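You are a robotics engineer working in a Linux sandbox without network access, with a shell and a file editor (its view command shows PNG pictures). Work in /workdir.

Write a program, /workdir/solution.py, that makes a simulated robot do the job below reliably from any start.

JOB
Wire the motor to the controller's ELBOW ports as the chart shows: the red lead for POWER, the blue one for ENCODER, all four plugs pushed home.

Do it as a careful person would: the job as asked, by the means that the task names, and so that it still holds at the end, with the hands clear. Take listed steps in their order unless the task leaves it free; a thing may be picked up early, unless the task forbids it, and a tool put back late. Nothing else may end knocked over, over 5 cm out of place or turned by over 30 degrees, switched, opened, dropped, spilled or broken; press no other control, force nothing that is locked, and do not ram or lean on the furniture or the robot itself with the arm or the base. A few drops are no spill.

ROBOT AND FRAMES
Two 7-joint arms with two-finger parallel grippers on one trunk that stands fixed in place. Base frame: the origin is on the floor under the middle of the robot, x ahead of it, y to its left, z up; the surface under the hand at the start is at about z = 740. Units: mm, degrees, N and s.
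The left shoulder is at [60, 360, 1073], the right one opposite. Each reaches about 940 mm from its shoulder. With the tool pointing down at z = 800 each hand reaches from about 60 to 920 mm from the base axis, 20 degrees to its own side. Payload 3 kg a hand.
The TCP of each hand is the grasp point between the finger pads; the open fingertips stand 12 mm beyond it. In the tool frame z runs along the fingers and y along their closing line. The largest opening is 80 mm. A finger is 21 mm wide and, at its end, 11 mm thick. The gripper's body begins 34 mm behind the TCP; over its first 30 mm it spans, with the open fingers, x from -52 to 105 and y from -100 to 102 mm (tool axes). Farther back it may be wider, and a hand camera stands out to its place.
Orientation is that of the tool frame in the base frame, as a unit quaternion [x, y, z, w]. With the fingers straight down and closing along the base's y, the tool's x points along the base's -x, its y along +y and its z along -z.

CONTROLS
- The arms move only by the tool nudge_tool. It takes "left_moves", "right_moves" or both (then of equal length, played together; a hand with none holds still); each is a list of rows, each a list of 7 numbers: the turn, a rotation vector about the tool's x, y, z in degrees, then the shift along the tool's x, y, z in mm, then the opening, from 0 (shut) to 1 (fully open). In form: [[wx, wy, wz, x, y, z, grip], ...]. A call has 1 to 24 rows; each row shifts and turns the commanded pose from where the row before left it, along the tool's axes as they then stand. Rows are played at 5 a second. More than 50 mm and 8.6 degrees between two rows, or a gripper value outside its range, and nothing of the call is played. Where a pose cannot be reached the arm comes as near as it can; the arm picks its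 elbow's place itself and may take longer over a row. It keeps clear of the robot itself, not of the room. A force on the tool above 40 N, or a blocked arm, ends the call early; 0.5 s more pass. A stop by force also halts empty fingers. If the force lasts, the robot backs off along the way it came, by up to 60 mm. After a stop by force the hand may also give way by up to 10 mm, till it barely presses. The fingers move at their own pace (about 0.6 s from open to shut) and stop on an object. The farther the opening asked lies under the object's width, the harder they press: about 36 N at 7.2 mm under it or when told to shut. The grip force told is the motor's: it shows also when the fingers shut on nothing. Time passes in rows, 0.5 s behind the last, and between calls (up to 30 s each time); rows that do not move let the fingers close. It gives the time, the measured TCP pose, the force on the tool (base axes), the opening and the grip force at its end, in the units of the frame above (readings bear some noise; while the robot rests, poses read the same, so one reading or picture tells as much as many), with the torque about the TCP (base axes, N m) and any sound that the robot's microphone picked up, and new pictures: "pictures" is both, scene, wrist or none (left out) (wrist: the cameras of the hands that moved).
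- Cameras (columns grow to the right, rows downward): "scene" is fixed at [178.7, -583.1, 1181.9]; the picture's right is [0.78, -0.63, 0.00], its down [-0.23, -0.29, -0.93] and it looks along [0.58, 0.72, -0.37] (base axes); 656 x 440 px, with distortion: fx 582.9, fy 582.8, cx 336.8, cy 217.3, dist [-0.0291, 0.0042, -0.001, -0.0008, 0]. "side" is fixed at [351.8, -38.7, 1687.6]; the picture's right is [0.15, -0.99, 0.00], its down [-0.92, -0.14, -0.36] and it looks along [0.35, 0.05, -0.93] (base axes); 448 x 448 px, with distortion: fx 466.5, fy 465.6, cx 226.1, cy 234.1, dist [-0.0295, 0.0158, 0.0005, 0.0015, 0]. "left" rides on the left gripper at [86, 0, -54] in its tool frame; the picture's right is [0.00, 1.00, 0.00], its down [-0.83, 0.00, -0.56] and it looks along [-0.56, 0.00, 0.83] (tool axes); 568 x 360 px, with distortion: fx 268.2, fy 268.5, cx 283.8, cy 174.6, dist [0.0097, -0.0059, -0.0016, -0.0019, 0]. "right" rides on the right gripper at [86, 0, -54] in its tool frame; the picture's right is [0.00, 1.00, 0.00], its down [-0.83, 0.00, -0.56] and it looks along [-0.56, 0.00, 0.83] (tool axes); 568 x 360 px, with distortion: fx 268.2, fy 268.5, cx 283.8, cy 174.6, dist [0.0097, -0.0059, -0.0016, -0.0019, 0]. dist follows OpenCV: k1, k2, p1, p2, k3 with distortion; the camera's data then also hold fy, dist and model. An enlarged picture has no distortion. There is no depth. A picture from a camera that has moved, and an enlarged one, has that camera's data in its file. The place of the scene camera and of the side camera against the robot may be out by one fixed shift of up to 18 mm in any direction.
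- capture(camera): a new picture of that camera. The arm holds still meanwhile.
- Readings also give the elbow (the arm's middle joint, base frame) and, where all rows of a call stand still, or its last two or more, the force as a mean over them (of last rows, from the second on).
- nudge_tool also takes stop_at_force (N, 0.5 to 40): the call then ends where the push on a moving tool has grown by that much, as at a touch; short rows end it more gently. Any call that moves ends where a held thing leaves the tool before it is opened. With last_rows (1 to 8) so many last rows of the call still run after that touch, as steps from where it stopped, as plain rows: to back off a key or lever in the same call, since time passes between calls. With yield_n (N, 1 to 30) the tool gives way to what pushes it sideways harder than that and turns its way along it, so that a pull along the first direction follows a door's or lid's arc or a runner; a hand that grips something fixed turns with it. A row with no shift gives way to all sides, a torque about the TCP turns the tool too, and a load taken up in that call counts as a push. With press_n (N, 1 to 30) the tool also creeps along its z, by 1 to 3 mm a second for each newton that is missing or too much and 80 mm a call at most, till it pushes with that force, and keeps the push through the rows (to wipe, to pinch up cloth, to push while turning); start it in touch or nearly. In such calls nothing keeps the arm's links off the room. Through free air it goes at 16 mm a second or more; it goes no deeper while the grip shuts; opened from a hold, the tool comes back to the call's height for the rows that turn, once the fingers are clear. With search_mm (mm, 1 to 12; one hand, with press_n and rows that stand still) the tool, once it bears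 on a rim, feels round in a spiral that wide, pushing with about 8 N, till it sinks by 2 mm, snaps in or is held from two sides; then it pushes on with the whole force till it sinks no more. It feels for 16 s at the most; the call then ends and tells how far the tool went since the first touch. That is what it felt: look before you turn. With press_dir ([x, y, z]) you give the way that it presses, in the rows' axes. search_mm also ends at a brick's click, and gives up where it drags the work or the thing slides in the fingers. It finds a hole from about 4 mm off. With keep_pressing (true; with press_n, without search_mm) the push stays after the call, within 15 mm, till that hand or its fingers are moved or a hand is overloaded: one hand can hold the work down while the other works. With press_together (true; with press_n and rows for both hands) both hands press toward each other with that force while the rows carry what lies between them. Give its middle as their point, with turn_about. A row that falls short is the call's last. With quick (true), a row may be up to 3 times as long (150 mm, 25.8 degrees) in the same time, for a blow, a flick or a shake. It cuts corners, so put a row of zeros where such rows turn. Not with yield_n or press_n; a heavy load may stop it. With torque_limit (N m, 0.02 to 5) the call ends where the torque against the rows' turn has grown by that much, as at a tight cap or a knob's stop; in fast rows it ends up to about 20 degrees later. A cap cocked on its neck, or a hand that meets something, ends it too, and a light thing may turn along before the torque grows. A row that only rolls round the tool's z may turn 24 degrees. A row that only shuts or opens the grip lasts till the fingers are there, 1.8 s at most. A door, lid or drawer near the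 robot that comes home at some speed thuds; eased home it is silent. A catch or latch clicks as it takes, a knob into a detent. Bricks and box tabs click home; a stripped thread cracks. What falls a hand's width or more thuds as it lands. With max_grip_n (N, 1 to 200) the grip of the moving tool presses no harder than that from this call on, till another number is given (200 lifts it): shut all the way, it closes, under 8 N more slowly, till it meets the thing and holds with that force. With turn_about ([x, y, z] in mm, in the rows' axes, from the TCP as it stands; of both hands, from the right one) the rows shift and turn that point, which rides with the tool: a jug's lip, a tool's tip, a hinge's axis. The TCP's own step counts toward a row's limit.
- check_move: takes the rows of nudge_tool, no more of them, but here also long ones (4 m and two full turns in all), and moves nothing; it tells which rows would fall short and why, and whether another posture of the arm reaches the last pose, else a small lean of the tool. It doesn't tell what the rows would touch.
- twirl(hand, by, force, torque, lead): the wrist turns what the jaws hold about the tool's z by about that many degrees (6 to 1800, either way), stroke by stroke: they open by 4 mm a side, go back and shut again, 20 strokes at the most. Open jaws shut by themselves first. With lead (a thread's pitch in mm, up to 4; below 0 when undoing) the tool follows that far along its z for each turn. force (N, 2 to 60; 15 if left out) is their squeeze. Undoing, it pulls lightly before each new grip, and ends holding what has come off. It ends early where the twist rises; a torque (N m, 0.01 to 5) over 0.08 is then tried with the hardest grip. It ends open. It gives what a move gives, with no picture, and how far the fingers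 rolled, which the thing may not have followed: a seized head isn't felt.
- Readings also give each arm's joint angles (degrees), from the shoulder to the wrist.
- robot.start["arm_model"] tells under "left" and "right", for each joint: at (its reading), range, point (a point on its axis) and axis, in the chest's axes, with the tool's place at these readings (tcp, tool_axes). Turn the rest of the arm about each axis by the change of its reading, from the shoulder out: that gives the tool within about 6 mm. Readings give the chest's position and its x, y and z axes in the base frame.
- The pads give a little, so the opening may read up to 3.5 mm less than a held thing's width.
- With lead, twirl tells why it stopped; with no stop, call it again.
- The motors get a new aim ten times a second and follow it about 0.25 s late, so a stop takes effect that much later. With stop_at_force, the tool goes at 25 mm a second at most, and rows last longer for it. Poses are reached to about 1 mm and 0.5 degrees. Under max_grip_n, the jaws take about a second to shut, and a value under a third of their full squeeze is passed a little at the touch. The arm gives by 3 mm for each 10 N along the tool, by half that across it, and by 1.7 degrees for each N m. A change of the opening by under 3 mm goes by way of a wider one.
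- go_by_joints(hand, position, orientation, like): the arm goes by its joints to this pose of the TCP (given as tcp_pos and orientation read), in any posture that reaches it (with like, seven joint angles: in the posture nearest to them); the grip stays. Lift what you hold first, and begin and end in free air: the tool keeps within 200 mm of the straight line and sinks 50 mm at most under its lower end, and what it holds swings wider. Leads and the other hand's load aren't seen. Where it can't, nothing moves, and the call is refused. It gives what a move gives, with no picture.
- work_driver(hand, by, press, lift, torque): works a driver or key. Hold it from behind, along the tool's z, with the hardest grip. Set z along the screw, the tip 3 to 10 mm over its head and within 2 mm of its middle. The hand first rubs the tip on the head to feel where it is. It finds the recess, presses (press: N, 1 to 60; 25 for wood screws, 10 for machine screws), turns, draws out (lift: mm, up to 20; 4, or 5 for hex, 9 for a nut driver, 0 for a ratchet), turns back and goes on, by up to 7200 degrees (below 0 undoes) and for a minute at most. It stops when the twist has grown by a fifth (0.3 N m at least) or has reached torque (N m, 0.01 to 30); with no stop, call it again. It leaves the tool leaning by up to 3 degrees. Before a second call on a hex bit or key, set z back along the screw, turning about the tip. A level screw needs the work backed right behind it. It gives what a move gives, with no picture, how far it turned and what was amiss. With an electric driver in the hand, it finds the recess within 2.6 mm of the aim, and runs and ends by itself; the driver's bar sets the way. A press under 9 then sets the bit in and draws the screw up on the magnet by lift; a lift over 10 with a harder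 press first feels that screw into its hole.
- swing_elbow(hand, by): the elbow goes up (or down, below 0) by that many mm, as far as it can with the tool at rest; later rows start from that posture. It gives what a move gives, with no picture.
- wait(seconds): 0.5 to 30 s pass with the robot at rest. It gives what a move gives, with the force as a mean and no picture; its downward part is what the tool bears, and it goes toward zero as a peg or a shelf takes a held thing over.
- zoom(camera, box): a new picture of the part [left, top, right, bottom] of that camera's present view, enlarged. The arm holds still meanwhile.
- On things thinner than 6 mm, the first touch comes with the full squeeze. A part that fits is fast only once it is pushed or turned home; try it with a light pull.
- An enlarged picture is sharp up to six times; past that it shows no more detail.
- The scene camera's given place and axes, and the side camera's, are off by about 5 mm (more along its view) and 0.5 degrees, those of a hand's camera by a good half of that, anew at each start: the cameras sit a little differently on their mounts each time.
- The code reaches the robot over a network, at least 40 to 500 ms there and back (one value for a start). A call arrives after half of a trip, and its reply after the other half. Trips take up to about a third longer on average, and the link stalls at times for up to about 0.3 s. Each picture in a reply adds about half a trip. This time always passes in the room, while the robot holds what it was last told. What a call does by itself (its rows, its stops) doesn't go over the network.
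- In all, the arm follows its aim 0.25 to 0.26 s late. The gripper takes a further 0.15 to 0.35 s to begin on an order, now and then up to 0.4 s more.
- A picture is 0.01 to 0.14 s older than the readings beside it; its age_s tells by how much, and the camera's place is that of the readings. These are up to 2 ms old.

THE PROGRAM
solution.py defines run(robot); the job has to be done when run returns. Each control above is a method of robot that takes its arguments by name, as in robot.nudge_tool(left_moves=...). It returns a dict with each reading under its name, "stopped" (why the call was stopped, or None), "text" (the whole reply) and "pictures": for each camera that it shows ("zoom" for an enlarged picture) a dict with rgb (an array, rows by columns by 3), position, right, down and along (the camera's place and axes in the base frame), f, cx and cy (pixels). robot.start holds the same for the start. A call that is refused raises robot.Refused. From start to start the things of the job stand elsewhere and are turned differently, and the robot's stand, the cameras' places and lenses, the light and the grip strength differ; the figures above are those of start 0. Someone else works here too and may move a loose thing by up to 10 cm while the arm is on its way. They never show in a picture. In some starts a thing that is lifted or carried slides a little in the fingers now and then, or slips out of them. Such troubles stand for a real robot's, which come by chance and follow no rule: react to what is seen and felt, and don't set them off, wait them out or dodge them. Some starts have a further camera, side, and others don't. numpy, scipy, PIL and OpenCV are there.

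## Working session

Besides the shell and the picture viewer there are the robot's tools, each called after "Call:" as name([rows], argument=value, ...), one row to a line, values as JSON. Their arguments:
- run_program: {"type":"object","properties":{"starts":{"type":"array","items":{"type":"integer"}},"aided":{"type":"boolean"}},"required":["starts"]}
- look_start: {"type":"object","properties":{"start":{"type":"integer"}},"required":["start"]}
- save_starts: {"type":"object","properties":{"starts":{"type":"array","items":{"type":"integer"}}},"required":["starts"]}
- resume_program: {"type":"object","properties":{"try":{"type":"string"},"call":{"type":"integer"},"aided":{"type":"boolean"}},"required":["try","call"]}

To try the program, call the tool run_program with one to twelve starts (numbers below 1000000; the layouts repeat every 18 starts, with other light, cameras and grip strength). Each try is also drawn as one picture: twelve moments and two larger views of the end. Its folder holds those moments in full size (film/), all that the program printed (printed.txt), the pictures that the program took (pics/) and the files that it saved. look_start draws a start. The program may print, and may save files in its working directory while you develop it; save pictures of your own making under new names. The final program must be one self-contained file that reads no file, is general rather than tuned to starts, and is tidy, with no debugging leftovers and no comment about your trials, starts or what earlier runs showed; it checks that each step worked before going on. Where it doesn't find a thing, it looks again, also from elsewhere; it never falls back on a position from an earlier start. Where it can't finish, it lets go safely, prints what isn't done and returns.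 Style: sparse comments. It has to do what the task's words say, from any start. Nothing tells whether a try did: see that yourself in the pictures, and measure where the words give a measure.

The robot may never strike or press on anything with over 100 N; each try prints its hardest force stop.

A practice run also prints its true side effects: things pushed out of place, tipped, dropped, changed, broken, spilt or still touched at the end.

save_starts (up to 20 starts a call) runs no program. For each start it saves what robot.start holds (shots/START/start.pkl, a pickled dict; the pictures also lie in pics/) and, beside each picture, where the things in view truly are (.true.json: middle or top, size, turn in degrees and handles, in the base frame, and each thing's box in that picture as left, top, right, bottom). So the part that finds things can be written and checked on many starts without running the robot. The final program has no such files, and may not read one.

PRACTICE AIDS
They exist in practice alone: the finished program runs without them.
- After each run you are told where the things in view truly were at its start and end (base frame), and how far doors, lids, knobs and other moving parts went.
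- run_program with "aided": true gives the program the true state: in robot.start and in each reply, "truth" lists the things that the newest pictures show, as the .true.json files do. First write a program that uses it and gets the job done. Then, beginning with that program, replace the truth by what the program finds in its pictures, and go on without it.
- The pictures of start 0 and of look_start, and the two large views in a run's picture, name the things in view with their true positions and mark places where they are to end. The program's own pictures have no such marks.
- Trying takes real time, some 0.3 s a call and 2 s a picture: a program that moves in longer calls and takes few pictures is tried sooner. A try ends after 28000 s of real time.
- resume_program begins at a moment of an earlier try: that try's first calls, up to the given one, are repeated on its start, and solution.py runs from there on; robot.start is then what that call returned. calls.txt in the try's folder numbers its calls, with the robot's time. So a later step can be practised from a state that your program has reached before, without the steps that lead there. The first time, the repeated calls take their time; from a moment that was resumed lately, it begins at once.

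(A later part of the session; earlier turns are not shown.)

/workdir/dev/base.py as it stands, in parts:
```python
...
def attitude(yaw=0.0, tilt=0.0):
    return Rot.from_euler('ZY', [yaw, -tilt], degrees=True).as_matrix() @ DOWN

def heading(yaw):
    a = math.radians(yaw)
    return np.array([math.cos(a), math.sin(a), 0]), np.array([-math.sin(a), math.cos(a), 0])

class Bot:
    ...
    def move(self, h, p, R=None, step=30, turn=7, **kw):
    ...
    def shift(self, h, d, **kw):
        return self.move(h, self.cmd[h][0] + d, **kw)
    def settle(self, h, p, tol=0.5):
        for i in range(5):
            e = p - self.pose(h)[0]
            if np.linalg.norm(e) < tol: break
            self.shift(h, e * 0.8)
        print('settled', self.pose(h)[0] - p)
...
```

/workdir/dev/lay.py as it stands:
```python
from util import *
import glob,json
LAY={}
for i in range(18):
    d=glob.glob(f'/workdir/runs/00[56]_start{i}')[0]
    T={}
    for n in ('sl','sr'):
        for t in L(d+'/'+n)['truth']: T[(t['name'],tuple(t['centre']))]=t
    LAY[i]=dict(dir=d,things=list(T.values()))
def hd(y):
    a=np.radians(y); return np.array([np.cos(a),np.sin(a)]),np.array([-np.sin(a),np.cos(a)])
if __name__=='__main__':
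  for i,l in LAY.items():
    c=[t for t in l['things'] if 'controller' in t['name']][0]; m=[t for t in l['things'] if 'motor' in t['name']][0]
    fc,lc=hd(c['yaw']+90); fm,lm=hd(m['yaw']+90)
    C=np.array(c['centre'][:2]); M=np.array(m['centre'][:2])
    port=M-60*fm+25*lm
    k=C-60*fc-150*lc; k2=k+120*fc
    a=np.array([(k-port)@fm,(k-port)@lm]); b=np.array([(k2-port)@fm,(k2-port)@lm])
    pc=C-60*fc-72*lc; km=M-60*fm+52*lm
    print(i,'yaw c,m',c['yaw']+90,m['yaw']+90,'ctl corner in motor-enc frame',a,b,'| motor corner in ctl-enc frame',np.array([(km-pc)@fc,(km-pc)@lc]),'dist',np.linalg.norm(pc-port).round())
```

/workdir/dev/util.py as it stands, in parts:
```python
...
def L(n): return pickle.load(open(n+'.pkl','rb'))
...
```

View /workdir/v/m.png

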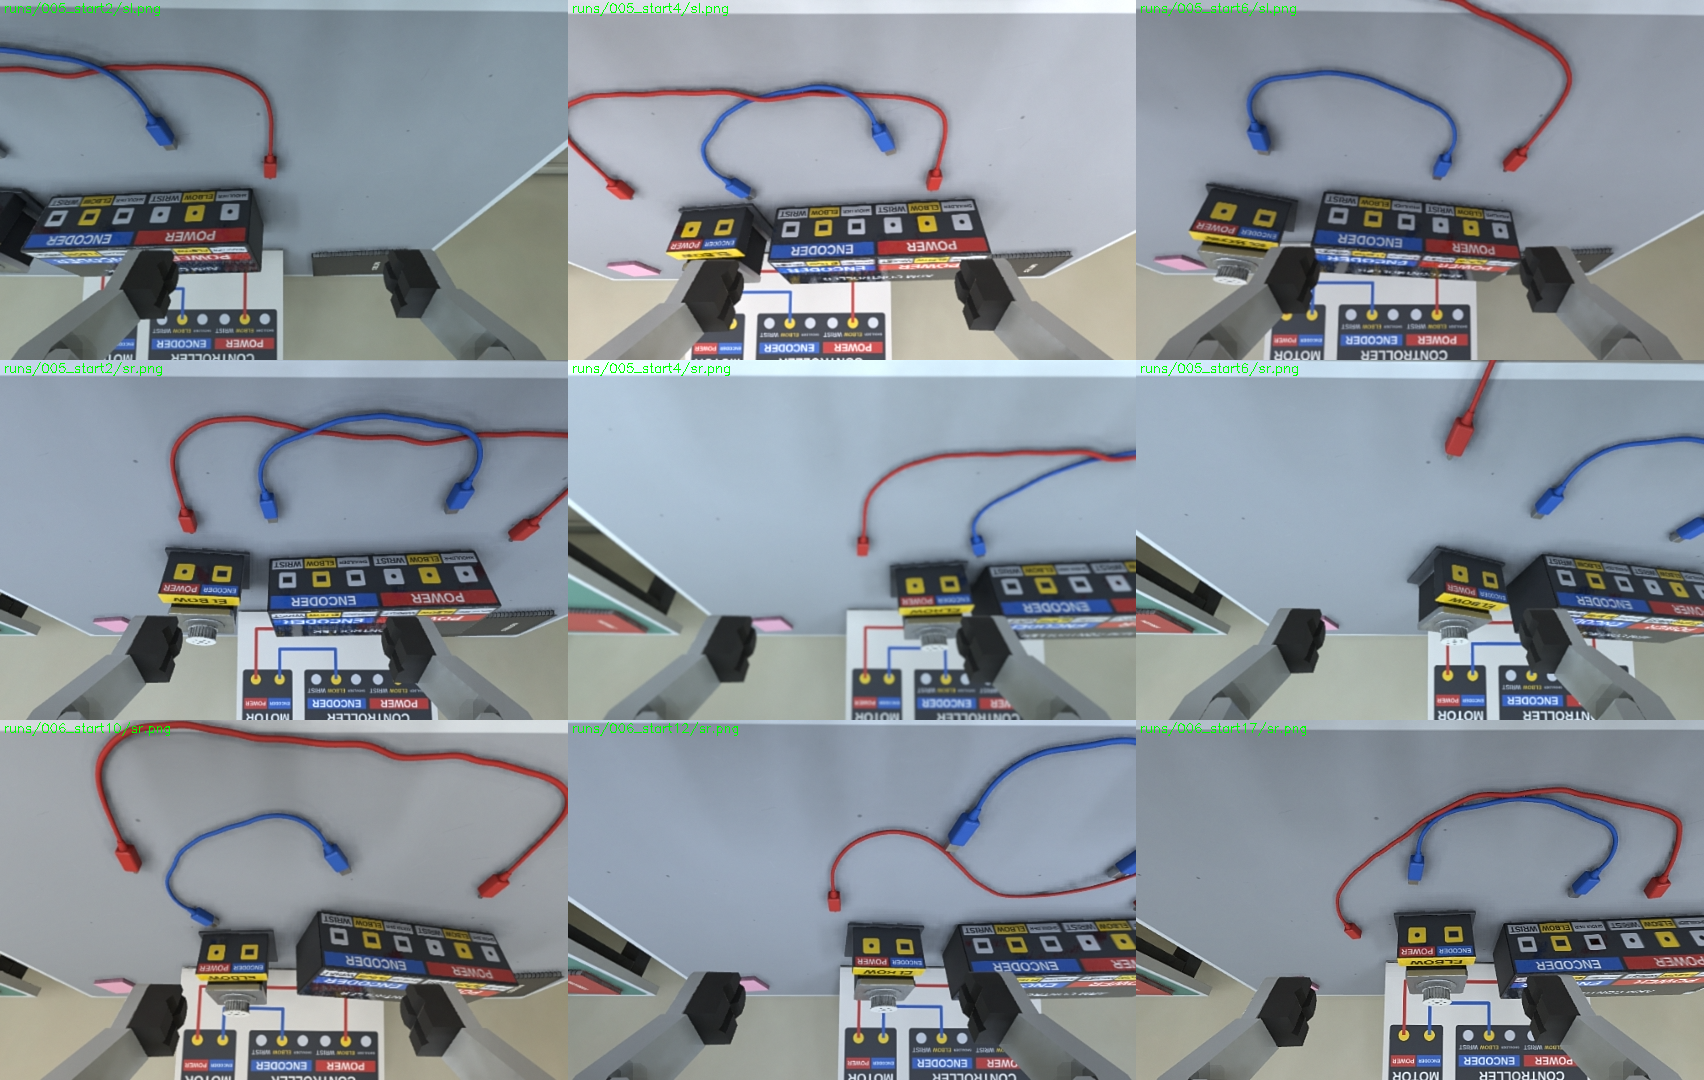

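```bash
cd /workdir; cat > dev/vision.py <<'EOF'
"""Wires the elbow motor to the controller: blue lead for ENCODER, red lead for POWER.

The hand cameras find the yellow ELBOW ports and the plugs by fitting their outlines. Each plug
is picked from above, measured in the fingers, lined up with its port and pushed home.
"""
import math
from dataclasses import dataclass

import cv2
import numpy as np
from scipy import ndimage
from scipy.optimize import least_squares
from scipy.spatial.transform import Rotation

UP = np.array([0.0, 0.0, 1.0])

# Sizes in mm. A plug's frame has x toward its tip and z up.
TABLE_Z = 740.0
PORT_HEIGHT = 40.0
PORT_HALF, PORT_CORNER = 12.0, 2.9
PLUG_HALF, PLUG_EDGE = np.array([15.0, 8.0, 7.0]), 1.8
TIP_LENGTH = {'red': 9.0, 'blue': 12.0}


def turn(yaw=0.0, pitch=0.0, roll=0.0):
    return Rotation.from_euler('ZYX', [yaw, pitch, roll], degrees=True).as_matrix()


def yaw_of(axes):
    return math.degrees(math.atan2(axes[1, 0], axes[0, 0]))


def wrap(angle):
    return (angle + 180.0) % 360.0 - 180.0


def angle_between(a, b):
    return math.degrees(Rotation.from_matrix(a.T @ b).magnitude())


def unit(v):
    return v / (np.linalg.norm(v, axis=-1, keepdims=True) + 1e-12)


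@dataclass
class Pose:
    at: np.ndarray
    axes: np.ndarray

    def __matmul__(self, other):
        return Pose(self.at + self.axes @ other.at, self.axes @ other.axes)

    def inverse(self):
        return Pose(-self.axes.T @ self.at, self.axes.T)

    def point(self, local):
        return self.at + np.asarray(local, float) @ self.axes.T

    def local(self, point):
        return (np.asarray(point, float) - self.at) @ self.axes

    def shifted(self, by):
        return Pose(self.at + by, self.axes)

    @property
    def yaw(self):
        return yaw_of(self.axes)


# ---------------------------------------------------------------- pictures

class View:
    def __init__(self, picture):
        self.rgb = cv2.GaussianBlur(picture['rgb'].astype(np.float32), (0, 0), 0.6)
        self.height, self.width = self.rgb.shape[:2]
        self.eye = np.array(picture['position'], float)
        self.axes = np.stack([unit(np.array(picture[k], float)) for k in ('right', 'down', 'along')], 1)
        self.focal = np.array([picture['f'], picture.get('fy', picture['f'])], float)
        self.centre = np.array([picture['cx'], picture['cy']], float)
        dist = picture.get('dist')
        self.dist = np.zeros(5) if dist is None else np.array(dist, float)

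    def project(self, points):
        local = (np.asarray(points, float) - self.eye) @ self.axes
        x, y = (np.clip(local[..., i] / np.maximum(local[..., 2], 1.0), -3, 3) for i in (0, 1))
        k1, k2, p1, p2 = self.dist[:4]
        r2 = np.minimum(x * x + y * y, 3.0)
        gain = 1 + k1 * r2 + k2 * r2 * r2
        bent = np.stack([x * gain + 2 * p1 * x * y + p2 * (r2 + 2 * x * x),
                         y * gain + 2 * p2 * x * y + p1 * (r2 + 2 * y * y)], -1)
        return bent * self.focal + self.centre

    def rays(self, pixels):
        flat = (np.asarray(pixels, float).reshape(-1, 1, 2) - self.centre) / self.focal
        flat = cv2.undistortPoints(flat, np.eye(3), self.dist)[:, 0]
        return unit(np.c_[flat, np.ones(len(flat))] @ self.axes.T)

    def on_plane(self, rays, point, normal):
        return self.eye + rays * (((point - self.eye) @ normal) / (rays @ normal))[:, None]

    def scale(self, point):
        """Pixels per mm at a point."""
        return self.focal[0] / max((point - self.eye) @ self.axes[:, 2], 1.0)

    def shows(self, points, margin=0.0):
        uv = self.project(points)
        return np.all((uv >= margin) & (uv <= np.array([self.width, self.height]) - 1 - margin), axis=-1)

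    def sample(self, image, points):
        uv = self.project(points)
        return ndimage.map_coordinates(image.astype(np.float32), [uv[..., 1], uv[..., 0]], order=1)

    def mask(self, colour):
        r, g, b = np.moveaxis(self.rgb, 2, 0)
        if colour == 'red':
            return (r - np.maximum(g, b) > 0.3 * r + 6) & (g - b < 0.25 * r)
        if colour == 'blue':
            return (b - r > 0.3 * b + 8) & (b - g > 0.16 * b + 4)
        return (np.minimum(r, g) - b > 0.3 * r + 8) & (g > 0.62 * r) & (g < 1.15 * r)

    def outline(self, mask, reach=4.0, most=300):
        """Rays through the outer edge of a blob, placed to a fraction of a pixel."""
        contours, _ = cv2.findContours(mask.astype(np.uint8), cv2.RETR_EXTERNAL, cv2.CHAIN_APPROX_NONE)
        points = max(contours, key=len)[:, 0].astype(float)
        tangent = unit(ndimage.gaussian_filter1d(points, 2.5, axis=0, order=1, mode='wrap'))
        normal = np.stack([-tangent[:, 1], tangent[:, 0]], 1)
        inside = np.all((points > reach) & (points < np.array([self.width, self.height]) - 1 - reach), axis=1)
        stride = 1 + inside.sum() // most
        points, normal = points[inside][::stride], normal[inside][::stride]
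        if len(points) < 12:
            return None
        steps = np.linspace(-reach, reach, 33)
        uv = (points[:, None] + steps[None, :, None] * normal[:, None]).astype(np.float32)
        profile = cv2.remap(self.rgb, uv[..., 0], uv[..., 1], cv2.INTER_LINEAR)
        near, far = profile[:, :3].mean(1, keepdims=True), profile[:, -3:].mean(1, keepdims=True)
        share = ((profile - far) * (near - far)).sum(2) / (((near - far) ** 2).sum(2) + 1e-6)
        offset = -reach + (steps[1] - steps[0]) * (np.clip(share, 0, 1).sum(1) - 0.5)
        return self.rays(points + offset[:, None] * normal)


def blobs(mask, least):
    labels, count = ndimage.label(mask)
    sizes = np.bincount(labels.ravel())
    return [labels == i for i in range(1, count + 1) if sizes[i] >= least]


def robust_fit(misses, start, priors, scales):
    """Fits from coarse to fine; priors(x) are in units of their own spread."""
    x = np.array(start, float)
    for scale in scales:
        def cost(x):
            e = misses(x) / scale
            return np.r_[np.sign(e) * np.sqrt(np.log1p(e * e)), priors(x)]
        x = least_squares(cost, x, method='lm', max_nfev=150).x
    return x


# ---------------------------------------------------------------- ports

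def square_misses(view, rays, pose):
    local = pose.local(view.on_plane(rays, pose.at, pose.axes[:, 0]))[:, 1:]
    d = np.abs(local) - PORT_HALF + PORT_CORNER
    return np.linalg.norm(np.maximum(d, 0), axis=1) + np.minimum(d.max(1), 0) - PORT_CORNER, local


def yellow_spots(view):
    """Rough places of yellow patches that have a port's size and a hole."""
    spots = []
    for blob in blobs(view.mask('yellow'), 25):
        rows, cols = np.nonzero(cv2.dilate(blob.astype(np.uint8), np.ones((2, 2))))
        rays = view.rays(np.c_[cols, rows])
        if rays[:, 2].max() > -0.05:
            continue
        at = view.on_plane(unit(rays.mean(0))[None], UP * (TABLE_Z + PORT_HEIGHT), UP)[0]
        ahead = unit((at - view.eye) * [1, 1, 0])
        patch = view.on_plane(rays, at, ahead) - at
        wide, high = np.ptp(patch @ np.cross(UP, ahead)), np.ptp(patch[:, 2])
        if 9 < wide < 36 and 17 < high < 42:
            spots.append(at)
    return spots


def fit_port(view, near, yaw):
    """The yellow square nearest to a place: (pose with x into the port, lead colour), or None."""
    scale, target = view.scale(near), view.project(near)
    found = blobs(view.mask('yellow'), 100 * scale ** 2)
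    if not found:
        return None
    middles = [np.array(ndimage.center_of_mass(ndimage.binary_fill_holes(b))[::-1]) for b in found]
    best = int(np.argmin([np.linalg.norm(m - target) for m in middles]))
    rays = view.outline(found[best])
    if rays is None:
        return None
    start = view.eye + view.rays(middles[best])[0] * np.linalg.norm(near - view.eye)

    def pose(x):
        return Pose(x[:3], turn(*x[3:]))

    x = robust_fit(lambda x: square_misses(view, rays, pose(x))[0], [*start, yaw, 0, 0],
                   lambda x: x[4:] / 0.15, (3.0, 0.6, 0.6 / scale + 0.05))
    misses, local = square_misses(view, rays, pose(x))
    good = np.abs(misses) < 0.15 + 0.7 / scale
    sectors = np.unique((np.arctan2(local[good, 0], local[good, 1]) // (math.pi / 12)).astype(int))
    if good.mean() < 0.75 or len(sectors) < 19 or abs(x[2] - TABLE_Z - PORT_HEIGHT) > 15:
        return None
    corners = pose(x).point([[0, y, z] for y in (-5.2, 5.2) for z in (-3.4, 3.4)])
    round_hole = view.sample(found[best], corners).mean() > 0.5
    return Pose(x[:3], turn(x[3])), 'red' if round_hole else 'blue'


# ---------------------------------------------------------------- plugs

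def box_misses(view, rays, pose, half):
    """By how far each ray passes outside the plug's rounded body."""
    rays, eye = rays @ pose.axes, pose.local(view.eye)
    u = unit(np.cross(rays, [0.31, 0.91, 0.27]))
    fan = np.linspace(0, math.pi, 14, endpoint=False)[None, :, None]
    normals = np.concatenate([unit(np.cross(rays[:, None], np.eye(3)[None])),
                              np.cos(fan) * u[:, None] + np.sin(fan) * np.cross(rays, u)[:, None]], 1)
    return (np.abs(normals @ eye) - np.abs(normals) @ (half - PLUG_EDGE)).max(1) - PLUG_EDGE


def body_blob(view, colour, near):
    """The thick part of a lead nearest to a place: its plug without the cable."""
    mask, scale = view.mask(colour), view.scale(near)
    mask = cv2.morphologyEx(mask.astype(np.uint8), cv2.MORPH_CLOSE, np.ones((3, 3))) > 0
    for hole in blobs(ndimage.binary_fill_holes(mask) & ~mask, 1):
        if hole.sum() < 60 * scale ** 2:
            mask |= hole
    cores = blobs(ndimage.distance_transform_edt(mask) > 5.0 * scale, 4 * scale ** 2)
    if not cores:
        return None
    target = view.project(near)[::-1]
    core = min(cores, key=lambda c: np.linalg.norm(np.array(ndimage.center_of_mass(c)) - target))
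    body = mask & (ndimage.distance_transform_edt(~core) < 9.0 * scale)
    return max(blobs(body, 1), key=np.sum), core


def fit_body(view, rays, start, spreads, half=PLUG_HALF):
    """Fits the body's pose to an outline; returns it with the share of the outline that it explains."""
    scale = view.scale(start.at)

    def pose(x):
        return start @ Pose(x[:3], turn(*x[3:]))

    x = robust_fit(lambda x: box_misses(view, rays, pose(x), half), np.zeros(6),
                   lambda x: x / spreads, (1.5, 0.4, 0.6 / scale + 0.05))
    return pose(x), float(np.mean(np.abs(box_misses(view, rays, pose(x), half)) < 0.15 + 0.7 / scale))


def fit_lying_plug(view, colour, near):
    """The pose of a plug that lies near a place on the table, or None."""
    found = body_blob(view, colour, near)
    rays = view.outline(found[0]) if found else None
    if rays is None:
        return None
    rows, cols = np.nonzero(found[1])
    core = view.on_plane(view.rays(np.c_[cols, rows][::5]), UP * (TABLE_Z + PLUG_HALF[2]), UP)
    fits = [fit_body(view, rays, Pose(core.mean(0), turn(yaw)), [30, 30, 1.5, 100, 0.7, 0.5])
            for yaw in (0, 45, 90, 135)]
    pose, share = max(fits, key=lambda fit: fit[1])
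    mask = view.mask(colour)
    line = np.array([[x, 0, 0] for x in (20, 22, 24, 26, 28, 30)], float)
    ahead, behind = view.sample(mask, pose.point(line)).mean(), view.sample(mask, pose.point(-line)).mean()
    if ahead > behind:
        pose = pose @ Pose(np.zeros(3), turn(180))
    return pose, share, ahead, behind


def fit_held_plug(view, colour, expected, half=PLUG_HALF):
    """The pose of the plug between the fingers, or None."""
    found = body_blob(view, colour, expected.at)
    rays = view.outline(found[0]) if found else None
    if rays is None:
        return None
    fits = [fit_body(view, rays, expected @ Pose(np.zeros(3), turn(0, pitch)), [10, 10, 10, 0.15, 30, 0.15], half)
            for pitch in (0, -12, 12)]
    return max(fits, key=lambda fit: fit[1])
EOF
cat > dev/tv1.py <<'EOF'
from util import *
import vision as V, time
from lay import LAY
def draw(view,pose,half=V.PLUG_HALF):
    im=view.rgb[...,::-1].astype('u1').copy()
    vv,uu=np.mgrid[:im.shape[0],:im.shape[1]]
    m=V.box_misses(view,view.rays(np.c_[uu.ravel(),vv.ravel()]),pose,half).reshape(vv.shape)<0
    cs,_=cv2.findContours(m.astype('u1'),0,1); cv2.drawContours(im,cs,-1,(0,255,0),1); return im
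if __name__=='__main__':
    d='/workdir/runs/003_start0/'
    for k in range(7):
        v=V.View(L(d+f'm{k}'))
        for s in (-25,25):
            t=time.time(); r=V.fit_port(v,np.array([769.3,-168.3,780])+s*V.turn(-25)[:,1],0)
            print(k,r and (r[0].at,round(r[0].yaw,2),r[1]),round(time.time()-t,2))
    for k in range(6):
        v=V.View(L(d+f'p{k}')); t=time.time()
        r=V.fit_lying_plug(v,'blue' if k<3 else 'red',np.array([696,-140,747.] if k<3 else [613,-147,747.]))
        print(k,r[0].at,Rot.from_matrix(r[0].axes).as_euler('ZYX',degrees=True),r[1:],round(time.time()-t,2))
    d='/workdir/runs/004_start0/'; ims=[]
    for k in range(5):
        p=L(d+f'g{k}'); v=V.View(p); s=p['state']; T=V.Pose(np.array(s['right_tcp_pos']),Rot.from_quat(s['right_orientation']).as_matrix())
        R0=V.turn(0,-15)@np.diag([-1,1,-1.]); H=V.Pose(R0.T@[5,0,-8],R0.T); t=time.time()
        r=V.fit_held_plug(v,'blue',T@H); h=T.inverse()@r[0]
        print(k,R0@h.at,Rot.from_matrix(R0@h.axes).as_euler('ZYX',degrees=True),r[1],round(time.time()-t,2)); ims.append(draw(v,r[0]))
    cv2.imwrite('/workdir/v/m.png',np.hstack(ims[:3]))
    for i,l in LAY.items():
        print(i,[[ (int(a[0]),int(a[1])) for a in V.yellow_spots(V.View(L(l['dir']+'/'+n)))] for n in ('sl','sr')])
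EOF
./py dev/tv1.py
```

```text
0 (array([ 758.28, -192.76,  781.32]), -26.7, 'red') 0.1
0 (array([ 780.2 , -147.94,  780.91]), -23.78, 'blue') 0.1
1 (array([ 757.88, -192.97,  781.77]), -26.66, 'red') 0.11
1 (array([ 779.81, -148.18,  781.4 ]), -23.37, 'blue') 0.1
2 (array([ 758.49, -192.81,  781.27]), -26.0, 'red') 0.11
2 (array([ 780.16, -147.91,  780.82]), -24.59, 'blue') 0.11
3 (array([ 760.34, -192.97,  780.79]), -23.84, 'red') 0.11
3 (array([ 782.33, -147.68,  780.52]), -24.31, 'blue') 0.09
4 (array([ 757.89, -193.29,  781.16]), -26.74, 'red') 0.1
4 (array([ 779.18, -147.71,  781.02]), -26.84, 'blue') 0.1
5 (array([ 758.33, -192.67,  781.37]), -28.05, 'red') 0.13
5 (array([ 780.23, -147.84,  781.14]), -22.7, 'blue') 0.1
6 (array([ 779.68, -147.6 ,  781.35]), -26.83, 'blue') 0.09
6 (array([ 779.67, -147.6 ,  781.35]), -26.83, 'blue') 0.08
0 [ 696.77 -142.33  746.8 ] [6.72 0.02 0.15] (0.7668161434977578, np.float32(0.16666667), np.float32(0.8333333)) 1.71
1 [ 696.83 -142.65  743.56] [6.92 0.17 0.09] (0.7754237288135594, np.float32(0.0), np.float32(1.0)) 1.93
2 [ 697.27 -138.53  746.04] [7.4  0.64 0.12] (0.7800687285223368, np.float32(0.0), np.float32(1.0)) 1.5
3 [ 614.07 -150.12  746.91] [-8.7  -0.22 -0.01] (0.7761904761904762, np.float32(0.16666667), np.float32(1.0)) 1.63
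4 [ 613.93 -150.65  744.24] [-8.74  0.14 -0.12] (0.7666666666666667, np.float32(0.0), np.float32(1.0)) 5.67
5 [ 615.41 -146.91  746.49] [-8.18  0.89  0.  ] (0.7716262975778547, np.float32(0.0), np.float32(1.0)) 1.26
0 [10.08 -2.   -7.89] [ 0.37 -3.12 -0.03] 0.574468085106383 2.8
1 [10.41 -2.2  -7.79] [ 0.35 -2.91 -0.14] 0.658273381294964 1.6
2 [10.42 -2.52 -7.63] [ 0.18 -2.88 -0.18] 0.6776556776556777 1.65
3 [10.59 -2.38 -7.94] [ 0.13 -3.54 -0.1 ] 0.7022058823529411 1.82
4 [10.6  -2.37 -7.9 ] [ 0.04 -3.54 -0.13] 0.6974169741697417 1.71
0 [[(760, -189), (762, 29), (780, -144), (780, 174)], [(723, 3), (740, 131), (764, -194), (767, 28), (786, -149), (786, 175)]]
1 [[(781, -80), (784, -130)], [(777, -137), (775, -88)]]
2 [[(724, -70), (756, 42), (768, -104)], [(753, -290), (760, -241), (764, 46), (776, -102)]]
3 [[(747, 216), (818, -107), (834, -63)], [(698, 160), (702, 35), (736, 202), (742, 64), (808, -106), (824, -60)]]
4 [[(797, -28), (805, -80)], [(795, -18), (800, -69)]]
5 [[(774, 15), (785, -172), (791, 162), (799, -125)], [(722, -10), (736, 115), (765, 12), (777, -175), (781, 157), (791, -127)]]
6 [[(752, -102), (753, 226), (772, -57), (773, 93), (801, 236)], [(736, 60), (760, -104), (763, 185), (780, -59), (781, 92), (813, 238)]]
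7 [[(752, -29), (755, 119), (833, -207)], [(745, -33), (822, -210), (835, -161)]]
8 [[(776, 40), (787, -174), (779, 176), (809, -128), (832, 179)], [(725, 16), (771, 43), (782, -168), (802, -122), (824, 180)]]
9 [[(800, -199), (812, -150)], [(773, -5), (796, -192), (807, -143)]]
10 [[(762, -37), (795, 102), (798, -200), (800, -247)], [(730, -51), (776, -34), (820, -263), (818, -212)]]
11 [[(748, -207), (754, -164), (768, 10), (812, 153)], [(724, -8), (752, -210), (756, -160), (769, 15), (761, 115), (811, 157)]]
12 [[(793, 82), (796, -124), (800, -75)], [(738, 179), (746, 50), (784, 232), (795, 83), (800, -130), (803, -80)]]
13 [[(737, 19), (767, 144), (782, -1), (815, -210), (814, -161)], [(725, 107), (769, 146), (814, -210), (814, -160)]]
14 [[(779, -27), (778, 122), (814, -173), (818, -224)], [(729, 88), (773, 126), (775, -21), (809, -163), (813, -213)]]
15 [[(763, -165), (765, -116), (789, 43), (814, 186), (1603, -707)], [(739, 10), (759, -167), (760, -120), (759, 132), (783, 35), (806, 174)]]
16 [[(750, 37), (800, -191), (798, 19), (818, -143)], [(722, 122), (767, 165), (795, -192), (794, 18), (813, -144)]]
17 [[(768, -117), (770, -168), (785, 192), (796, 43)], [(732, 145), (764, -114), (767, -164), (777, 191), (791, 45)]]
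```

View /workdir/v/m.png

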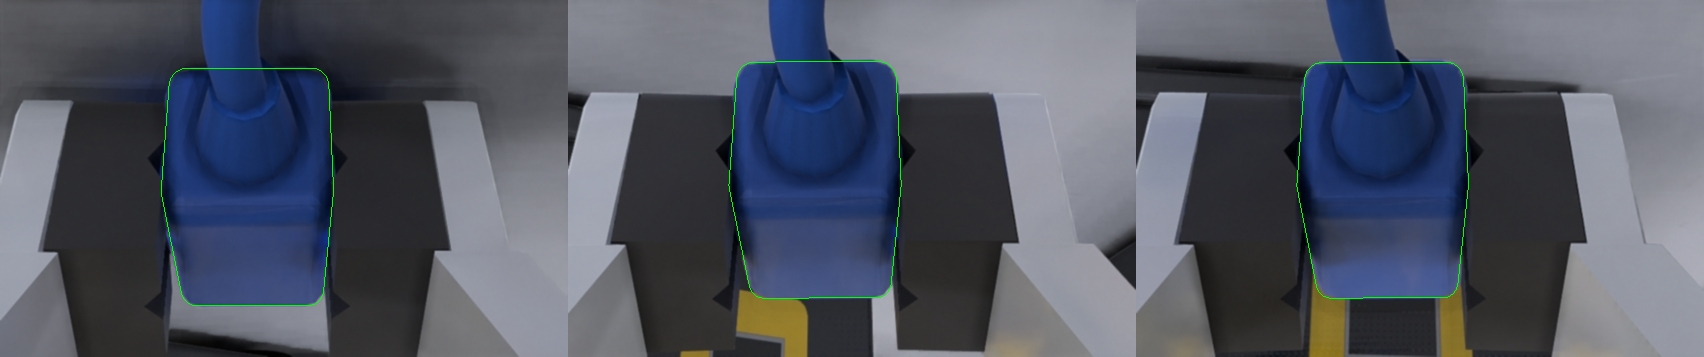

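```bash
cd /workdir; python3 - <<'EOF'
s=open('dev/vision.py').read()
a=s.index('def robust_fit'); b=s.index('# ---------------------------------------------------------------- ports')
s=s[:a]+'''def robust_fit(misses, start, spreads, scales):
    """Reweighted least squares from coarse to fine; spreads say how far each value may leave its start."""
    start = np.array(start, float)
    x, prior = start.copy(), 1.0 / np.array(spreads, float) ** 2
    for scale in scales:
        for _ in range(12):
            e = misses(x)
            jacobian = np.stack([(misses(x + d) - e) / 1e-3 for d in np.eye(len(x)) * 1e-3], 1)
            weighted = jacobian.T / (scale ** 2 + e ** 2)
            step = np.linalg.solve(weighted @ jacobian + np.diag(prior + 1e-2), -weighted @ e - prior * (x - start))
            x += step * min(1.0, 10.0 / (np.abs(step).max() + 1e-9))
            if np.abs(step).max() < 0.03 * scale:
                break
    return x


'''+s[b:]
s=s.replace("lambda x: x[4:] / 0.15, (3.0","[99, 99, 99, 99, 0.15, 0.15], (3.0").replace("lambda x: x / spreads, (1.5","spreads, (1.5").replace("from scipy.optimize import least_squares\n","")
open('dev/vision.py','w').write(s)
EOF
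./py dev/tv1.py | sed -n '1,2p;15,25p'
cat > dev/e5.py <<'EOF'

import builtins
def print(*a):
    with open('log.txt', 'a') as f: builtins.print(*a, file=f)
def run(robot):
    b = Bot(robot)
    b.move('left', [560, 350, 1000], attitude())
    def touch(h, p, R, depth):
        b.move(h, p + np.array([0, 0, 25.]), R)
        b.move(h, p, R, step=10)
        b.settle(h, p)
        b.shift(h, [0, 0, -depth], stop_at_force=2.5, step=1)
        out = [(b.pose(h)[0], b.last[h + '_ft_force'])]
        for i in range(3):
            b.shift(h, [0, 0, -1.0])
            b.last = robot.wait(seconds=0.5)
            out.append((b.pose(h)[0], b.last[h + '_ft_force']))
        builtins.print(out[0][0], [(round(float(q[2]), 1), f[2]) for q, f in out], b.last[h + '_wrist_torque'], np.degrees(Rot.from_matrix(b.pose(h)[1] @ R.T).as_rotvec()))
        b.shift(h, [0, 0, 30])
    b.grip['right'] = 0.2
    touch('right', np.array([620, -280, 760.]), attitude(), 14)
    touch('right', np.array([780, -280, 760.]), attitude(), 14)
    b.grip['right'] = 0.45
    touch('right', np.array([700, -280, 760.]), attitude(), 14)
    b.grip['right'] = 0.2
    b.shift('right', [0, 0, 80])
    f, l = heading(-20)
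    port = np.array([879, -102, 802.]) - 60 * f + 25 * l
    for back, side, tilt in ((30, -3, 0), (30, -25, 0), (30, -42, 0), (30, -50, 0), (30, -3, 8)):
        touch('right', port - back * f + side * l, attitude(-20, tilt), 20)
    b.move('right', [600, -300, 900], attitude())
    b.grip['left'] = 0.2
    touch('left', np.array([640, 330, 760.]), attitude(), 14)
    b.shift('left', [0, 0, 100])
    touch('left', np.array([805, 335, 802.]), attitude(), 20)
    touch('left', np.array([805, 143, 847.]), attitude(), 14)
EOF
cat dev/base.py dev/e5.py > solution.py
```

```text
0 (array([ 758.28, -192.76,  781.32]), -26.7, 'red') 0.04
0 (array([ 780.21, -147.94,  780.91]), -23.78, 'blue') 0.04
0 [ 696.77 -142.33  746.8 ] [6.72 0.02 0.15] (0.7668161434977578, np.float32(0.16666667), np.float32(0.8333333)) 0.66
1 [ 696.83 -142.65  743.56] [6.92 0.17 0.09] (0.7754237288135594, np.float32(0.0), np.float32(1.0)) 0.58
2 [ 697.27 -138.53  746.04] [7.4  0.64 0.12] (0.7800687285223368, np.float32(0.0), np.float32(1.0)) 0.62
3 [ 614.07 -150.12  746.91] [-8.7  -0.22 -0.01] (0.7761904761904762, np.float32(0.16666667), np.float32(1.0)) 0.54
4 [ 613.93 -150.64  744.25] [-8.74  0.15 -0.13] (0.7666666666666667, np.float32(0.0), np.float32(1.0)) 0.69
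5 [ 615.41 -146.91  746.49] [-8.18  0.89 -0.  ] (0.7716262975778547, np.float32(0.0), np.float32(1.0)) 0.5
0 [ 9.18 -2.01 -7.91] [ 0.28 -4.39  0.05] 0.4978723404255319 0.53
1 [10.41 -2.2  -7.79] [ 0.35 -2.91 -0.19] 0.658273381294964 0.54
2 [10.41 -2.52 -7.63] [ 0.17 -2.88 -0.15] 0.6666666666666666 0.53
3 [10.59 -2.38 -7.94] [ 0.12 -3.54 -0.1 ] 0.7022058823529411 0.53
4 [10.59 -2.37 -7.89] [ 0.05 -3.53 -0.13] 0.6974169741697417 0.57
```

Call:
run_program(starts=[3], aided=true)

```text
start 3: the program ran to its end; ended at 184 s after 141 calls; force stops 1, the hardest at 46 N; side effects: none; picture: runs/007_start3/film.png
truly, at the start (base frame, mm): red lead middle [564.0, -2.0, 743.0]; red plug middle [660.0, 215.0, 747.0], turned -86.0 degrees; red plug middle [690.0, -204.0, 747.0], turned -86.0 degrees; blue lead middle [620.0, -50.0, 743.0]; blue plug middle [657.0, 74.0, 747.0], turned -71.0 degrees; blue plug middle [726.0, -124.0, 747.0], turned -71.0 degrees; black arm controller middle [805.0, 143.0, 783.0], turned -89.0 degrees
truly, at the end (base frame, mm): red lead middle [564.0, -2.0, 743.0]; red plug middle [660.0, 215.0, 747.0], turned -86.0 degrees; red plug middle [690.0, -204.0, 747.0], turned -86.0 degrees; blue lead middle [620.0, -50.0, 743.0]; blue plug middle [657.0, 74.0, 747.0], turned -71.0 degrees; blue plug middle [726.0, -124.0, 747.0], turned -71.0 degrees; black arm controller middle [805.0, 121.0, 783.0], turned -89.0 degrees; elbow motor middle [879.0, -105.0, 796.0], turned -109.0 degrees; wiring chart middle [1085.0, 96.0, 873.0], turned -89.0 degrees
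[ 619.4 -280.7  752.1] [(752.1, -0.3), (752.1, 3.5), (752.1, 6.1), (752.1, 9.9)] [0.02, 0.04, -0.01] [0. 0. 0.]
[ 780.3 -280.3  752. ] [(752.0, 1.0), (751.9, 3.4), (751.9, 6.8), (751.9, 6.7)] [0.04, 0.06, 0.02] [ 0.   -0.23  0.11]
[ 700.5 -279.4  752.3] [(752.3, -0.4), (752.0, 2.3), (752.0, 4.6), (752.0, 7.2)] [-0.04, -0.02, 0.0] [0.   0.11 0.11]
[802.9 -49.7 802.5] [(802.5, 0.6), (802.5, 1.3), (802.4, 3.0), (802.3, 3.7)] [0.17, -0.03, -0.07] [ 1.33 -1.05  0.08]
[794.8 -70.6 802. ] [(802.0, 0.3), (802.1, 1.4), (802.0, 3.8), (801.9, 4.3)] [0.37, -0.15, 0.05] [ 0.41 -0.31 -0.04]
[788.7 -87.2 795.9] [(795.9, -0.4), (795.6, 1.4), (795.4, 2.0), (794.8, 2.9)] [0.25, -0.06, 0.01] [ 0.34 -0.06 -0.17]
[785.8 -94.1 793. ] [(793.0, -0.1), (792.5, 2.1), (792.3, 2.7), (791.9, 2.3)] [0.34, -0.01, 0.06] [ 0.56 -0.1   0.66]
[802.3 -50.1 803.2] [(803.2, 1.8), (803.1, 3.0), (803.0, 4.1), (802.6, 4.8)] [0.3, -0.13, 0.15] [ 1.63 -0.67  0.14]
[640.1 329.9 752. ] [(752.0, 1.1), (752.0, 2.6), (752.0, 5.1), (752.0, 6.9)] [0.04, 0.07, 0.06] [0.   0.   0.11]
[805.6 334.2 802.7] [(802.7, 0.1), (802.6, 1.9), (802.5, 4.0), (802.3, 5.5)] [-0.34, -0.07, -0.09] [-1.38 -0.57 -0.11]
[804.7 143.7 839.1] [(839.1, 0.1), (839.0, 2.8), (839.0, 4.5), (839.0, 6.1)] [0.07, 0.07, 0.05] [-0.11 -0.11  0.34]
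```

```bash
cd /workdir/runs/007_start3; grep -n "right to \[ *80[0-9]\|right to \[ *79\|stopped\|left to \[ *80" log.txt | cut -c1-140 | awk 'NR<26 || /stopped/ || /left/' | head -70
```

```text
5:stopped stopped in row 10 (right hand): the force on the tool changed by as much as was asked; the commanded pose now lies on the row's li
15:stopped stopped in row 11 (right hand): the force on the tool changed by as much as was asked; the commanded pose now lies on the row's l
25:stopped stopped in row 11 (right hand): the force on the tool changed by as much as was asked; the commanded pose now lies on the row's l
32:51.2 right to [802.  -50.5 827. ] err [ 1.8 -2.6  0.7] [ 0.    0.   -0.04] F [-0.3, -0.7, -0.3] 16.1 []
33:52.6 right to [802.  -50.5 802. ] err [ 1.6 -1.5  1.5] [ 0.32 -0.17  0.08] F [0.0, 0.0, 0.2] 16.1 []
34:53.5 right to [800.6 -49.4 800.8] err [ 2.5 -0.9  2.2] [ 0.52 -0.33 -0.04] F [0.7, -1.6, 4.2] 16.1 []
35:54.8 right to [799.7 -49.6 800. ] err [ 3.1 -0.2  3. ] [ 0.48 -0.55 -0.28] F [2.4, -0.6, 4.4] 16.1 []
36:55.8 right to [799.  -50.2 799.2] err [ 2.9 -0.   3.8] [ 0.62 -0.46 -0.17] F [2.4, 0.2, 4.4] 16.1 []
37:56.8 right to [799.1 -50.4 798.4] err [2.7 0.2 4.7] [ 0.62 -0.46 -0.17] F [2.9, 1.1, 5.3] 16.1 []
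38:57.8 right to [799.2 -50.7 797.5] err [3.2 0.5 5.2] [ 0.92 -0.74  0.19] F [-4.5, -1.3, 8.1] 16.1 []
40:stopped stopped in row 3 (right hand): the force on the tool changed by as much as was asked; the commanded pose now lies on the row's li
41:59.2 right to [799.2 -50.7 777.5] err [ 3.7  1.  25. ] [ 1.12 -0.9   0.3 ] F [-0.3, 0.2, 0.6] 16.1 []
42:60.1 right to [802.9 -49.7 801.5] err [0.2 0.1 1. ] [0. 0. 0.] F [-1.8, -1.5, 3.0] 16.1 []
43:62.4 right to [802.9 -49.7 800.5] err [1.  0.2 1.9] [-0.02 -0.11 -0.  ] F [0.7, -0.1, 1.9] 16.1 []
44:64.7 right to [802.9 -49.7 799.5] err [0.7 0.2 2.8] [ 0.21 -0.15 -0.11] F [1.3, 1.1, 4.8] 16.1 []
45:67.0 right to [802.9 -49.7 829.5] err [-2.1 -1.8 -1.1] [-0.21  0.15 -0.  ] F [-0.4, 0.5, -1.5] 16.1 []
46:68.0 right to [794.4 -71.2 827. ] err [-0.8 -1.6  1.7] [-0.15 -0.21 -0.17] F [-0.5, -0.1, 0.5] 16.1 []
47:69.4 right to [794.4 -71.2 802. ] err [-0.9 -0.7  1. ] [-0.25 -0.07 -0.17] F [0.9, -0.6, 0.0] 16.1 []
48:70.4 right to [795.2 -70.7 801.2] err [-0.1 -1.1  1.1] [-0.25 -0.07 -0.17] F [-0.1, -0.5, -0.4] 16.1 []
49:71.4 right to [794.6 -70.2 801. ] err [ 0.2 -0.8  1.2] [-0.02 -0.11 -0.28] F [0.3, -1.8, 1.8] 16.1 []
51:stopped stopped in row 2 (right hand): the force on the tool changed by as much as was asked; the commanded pose now lies on the row's li
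52:72.7 right to [794.6 -70.2 781. ] err [ 0.2 -0.4 21. ] [ 0.21 -0.15 -0.17] F [0.2, -0.1, 0.3] 16.1 []
53:73.6 right to [794.8 -70.6 801. ] err [ 0.4 -0.1  1.1] [-0.07  0.25  0.13] F [-0.7, -0.6, 2.7] 16.1 []
54:75.9 right to [794.8 -70.6 800. ] err [ 0.7 -0.1  2. ] [0.13 0.09 0.02] F [1.5, -0.2, 2.7] 16.1 []
55:78.2 right to [794.8 -70.6 799. ] err [1.6 0.  2.8] [ 0.21 -0.15  0.13] F [-1.0, -0.7, 4.9] 16.1 []
61:stopped stopped in row 7 (right hand): the force on the tool changed by as much as was asked; the commanded pose now lies on the row's li
71:stopped stopped in row 12 (right hand): the force on the tool changed by as much as was asked; the commanded pose now lies on the row's l
85:stopped stopped in row 2 (right hand): the force on the tool changed by as much as was asked; the commanded pose now lies on the row's li
98:stopped stopped in row 10 (left hand): the force on the tool changed by as much as was asked; the commanded pose now lies on the row's li
105:149.4 left to [805. 335. 827.] err [ 2.6 -0.8 -0.1] [-0.11  0.11  0.11] F [-0.2, -0.2, -0.2] 16.3 []
106:150.8 left to [805. 335. 802.] err [ 0.3 -0.5  1.3] [-0.23 -0.11  0.  ] F [-0.4, -0.8, 1.9] 16.3 []
107:151.8 left to [804.8 335.4 801. ] err [ 0.6 -1.   2.1] [-0.34 -0.11  0.  ] F [-1.2, -1.3, 3.8] 16.3 []
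108:152.8 left to [804.4 335.9 800.1] err [ 1.  -1.6  2.9] [-0.57 -0.23  0.  ] F [0.6, -0.7, 5.2] 16.3 []
109:153.8 left to [804.1 336.4 799.3] err [ 1.3 -2.1  3.6] [-0.57 -0.34  0.  ] F [1.3, -1.6, 6.4] 16.3 []
110:154.8 left to [803.8 337.  798.6] err [ 1.6 -2.7  4.2] [-0.69 -0.34  0.11] F [2.7, -3.3, 6.8] 16.3 []
111:155.8 left to [803.5 337.6 797.9] err [ 1.8 -3.3  4.9] [-0.69 -0.34  0.11] F [2.8, -3.4, 6.7] 16.3 []
113:stopped stopped in row 3 (left hand): the force on the tool changed by as much as was asked; the commanded pose now lies on the row's li
114:157.2 left to [803.5 337.6 777.9] err [ 2.1 -3.4 24.8] [-1.03 -0.46  0.11] F [0.9, 0.0, 0.1] 16.3 []
115:158.2 left to [805.6 334.2 801.7] err [0.1 0.1 1. ] [ 0.   -0.   -0.11] F [-0.6, -0.1, 1.7] 16.3 []
116:160.5 left to [805.6 334.2 800.7] err [0.1 0.  1.8] [-0.23 -0.   -0.12] F [-1.0, 0.9, 3.9] 16.3 []
117:162.8 left to [805.6 334.2 799.7] err [ 0.3 -0.1  2.6] [-0.34 -0.12 -0.23] F [-1.7, -0.4, 5.9] 16.3 []
118:165.2 left to [805.6 334.2 829.7] err [-0.3 -1.1  0.2] [0.11 0.   0.  ] F [0.6, -0.4, 0.5] 16.3 []
119:stopped stopped in row 4 (left hand): the force on the tool passed its limit at 46 N (the readings are from after the stop); the command
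120:166.8 left to [805. 143. 872.] err [  0.5 145.9 -32.9] [1.83 0.11 1.03] F [-0.5, 1.6, -1.3] 11.8 []
121:170.6 left to [805. 143. 847.] err [ 0.5 -3.2  5.3] [-0.23 -0.11  0.34] F [0.2, -0.3, -0.9] 16.2 []
122:171.6 left to [804.6 145.6 842.8] err [ 0.8 -3.5  5. ] [-0.34 -0.11  0.34] F [0.0, -0.3, -0.1] 16.2 []
123:172.6 left to [804.3 146.3 842.1] err [ 1.  -4.2  4.6] [-0.23 -0.11  0.34] F [0.7, 0.9, -0.4] 16.2 []
124:173.6 left to [804.  147.  842.4] err [ 0.7 -4.1  4.4] [-0.23 -0.11  0.34] F [0.3, 0.7, -0.2] 16.2 []
126:stopped stopped in row 10 (left hand): the force on the tool changed by as much as was asked; the commanded pose now lies on the row's l
127:176.4 left to [804.  147.  828.4] err [ 0.7 -3.3 10.7] [-0.23 -0.11  0.34] F [0.0, 0.6, 0.1] 16.2 []
128:177.4 left to [804.7 143.7 838.1] err [0.1 0.  1. ] [0. 0. 0.] F [-1.3, 0.6, 3.1] 16.2 []
129:179.6 left to [804.7 143.7 837.1] err [ 0.1 -0.1  1.9] [0. 0. 0.] F [0.5, -0.1, 4.0] 16.2 []
130:181.9 left to [804.7 143.7 836.1] err [ 0.1 -0.1  2.9] [0.11 0.   0.  ] F [-1.2, 0.2, 5.1] 16.3 []
131:184.3 left to [804.7 143.7 866.1] err [-1.   0.3 -0.8] [-0.11 -0.   -0.  ] F [0.0, -0.4, -1.0] 16.2 []
```

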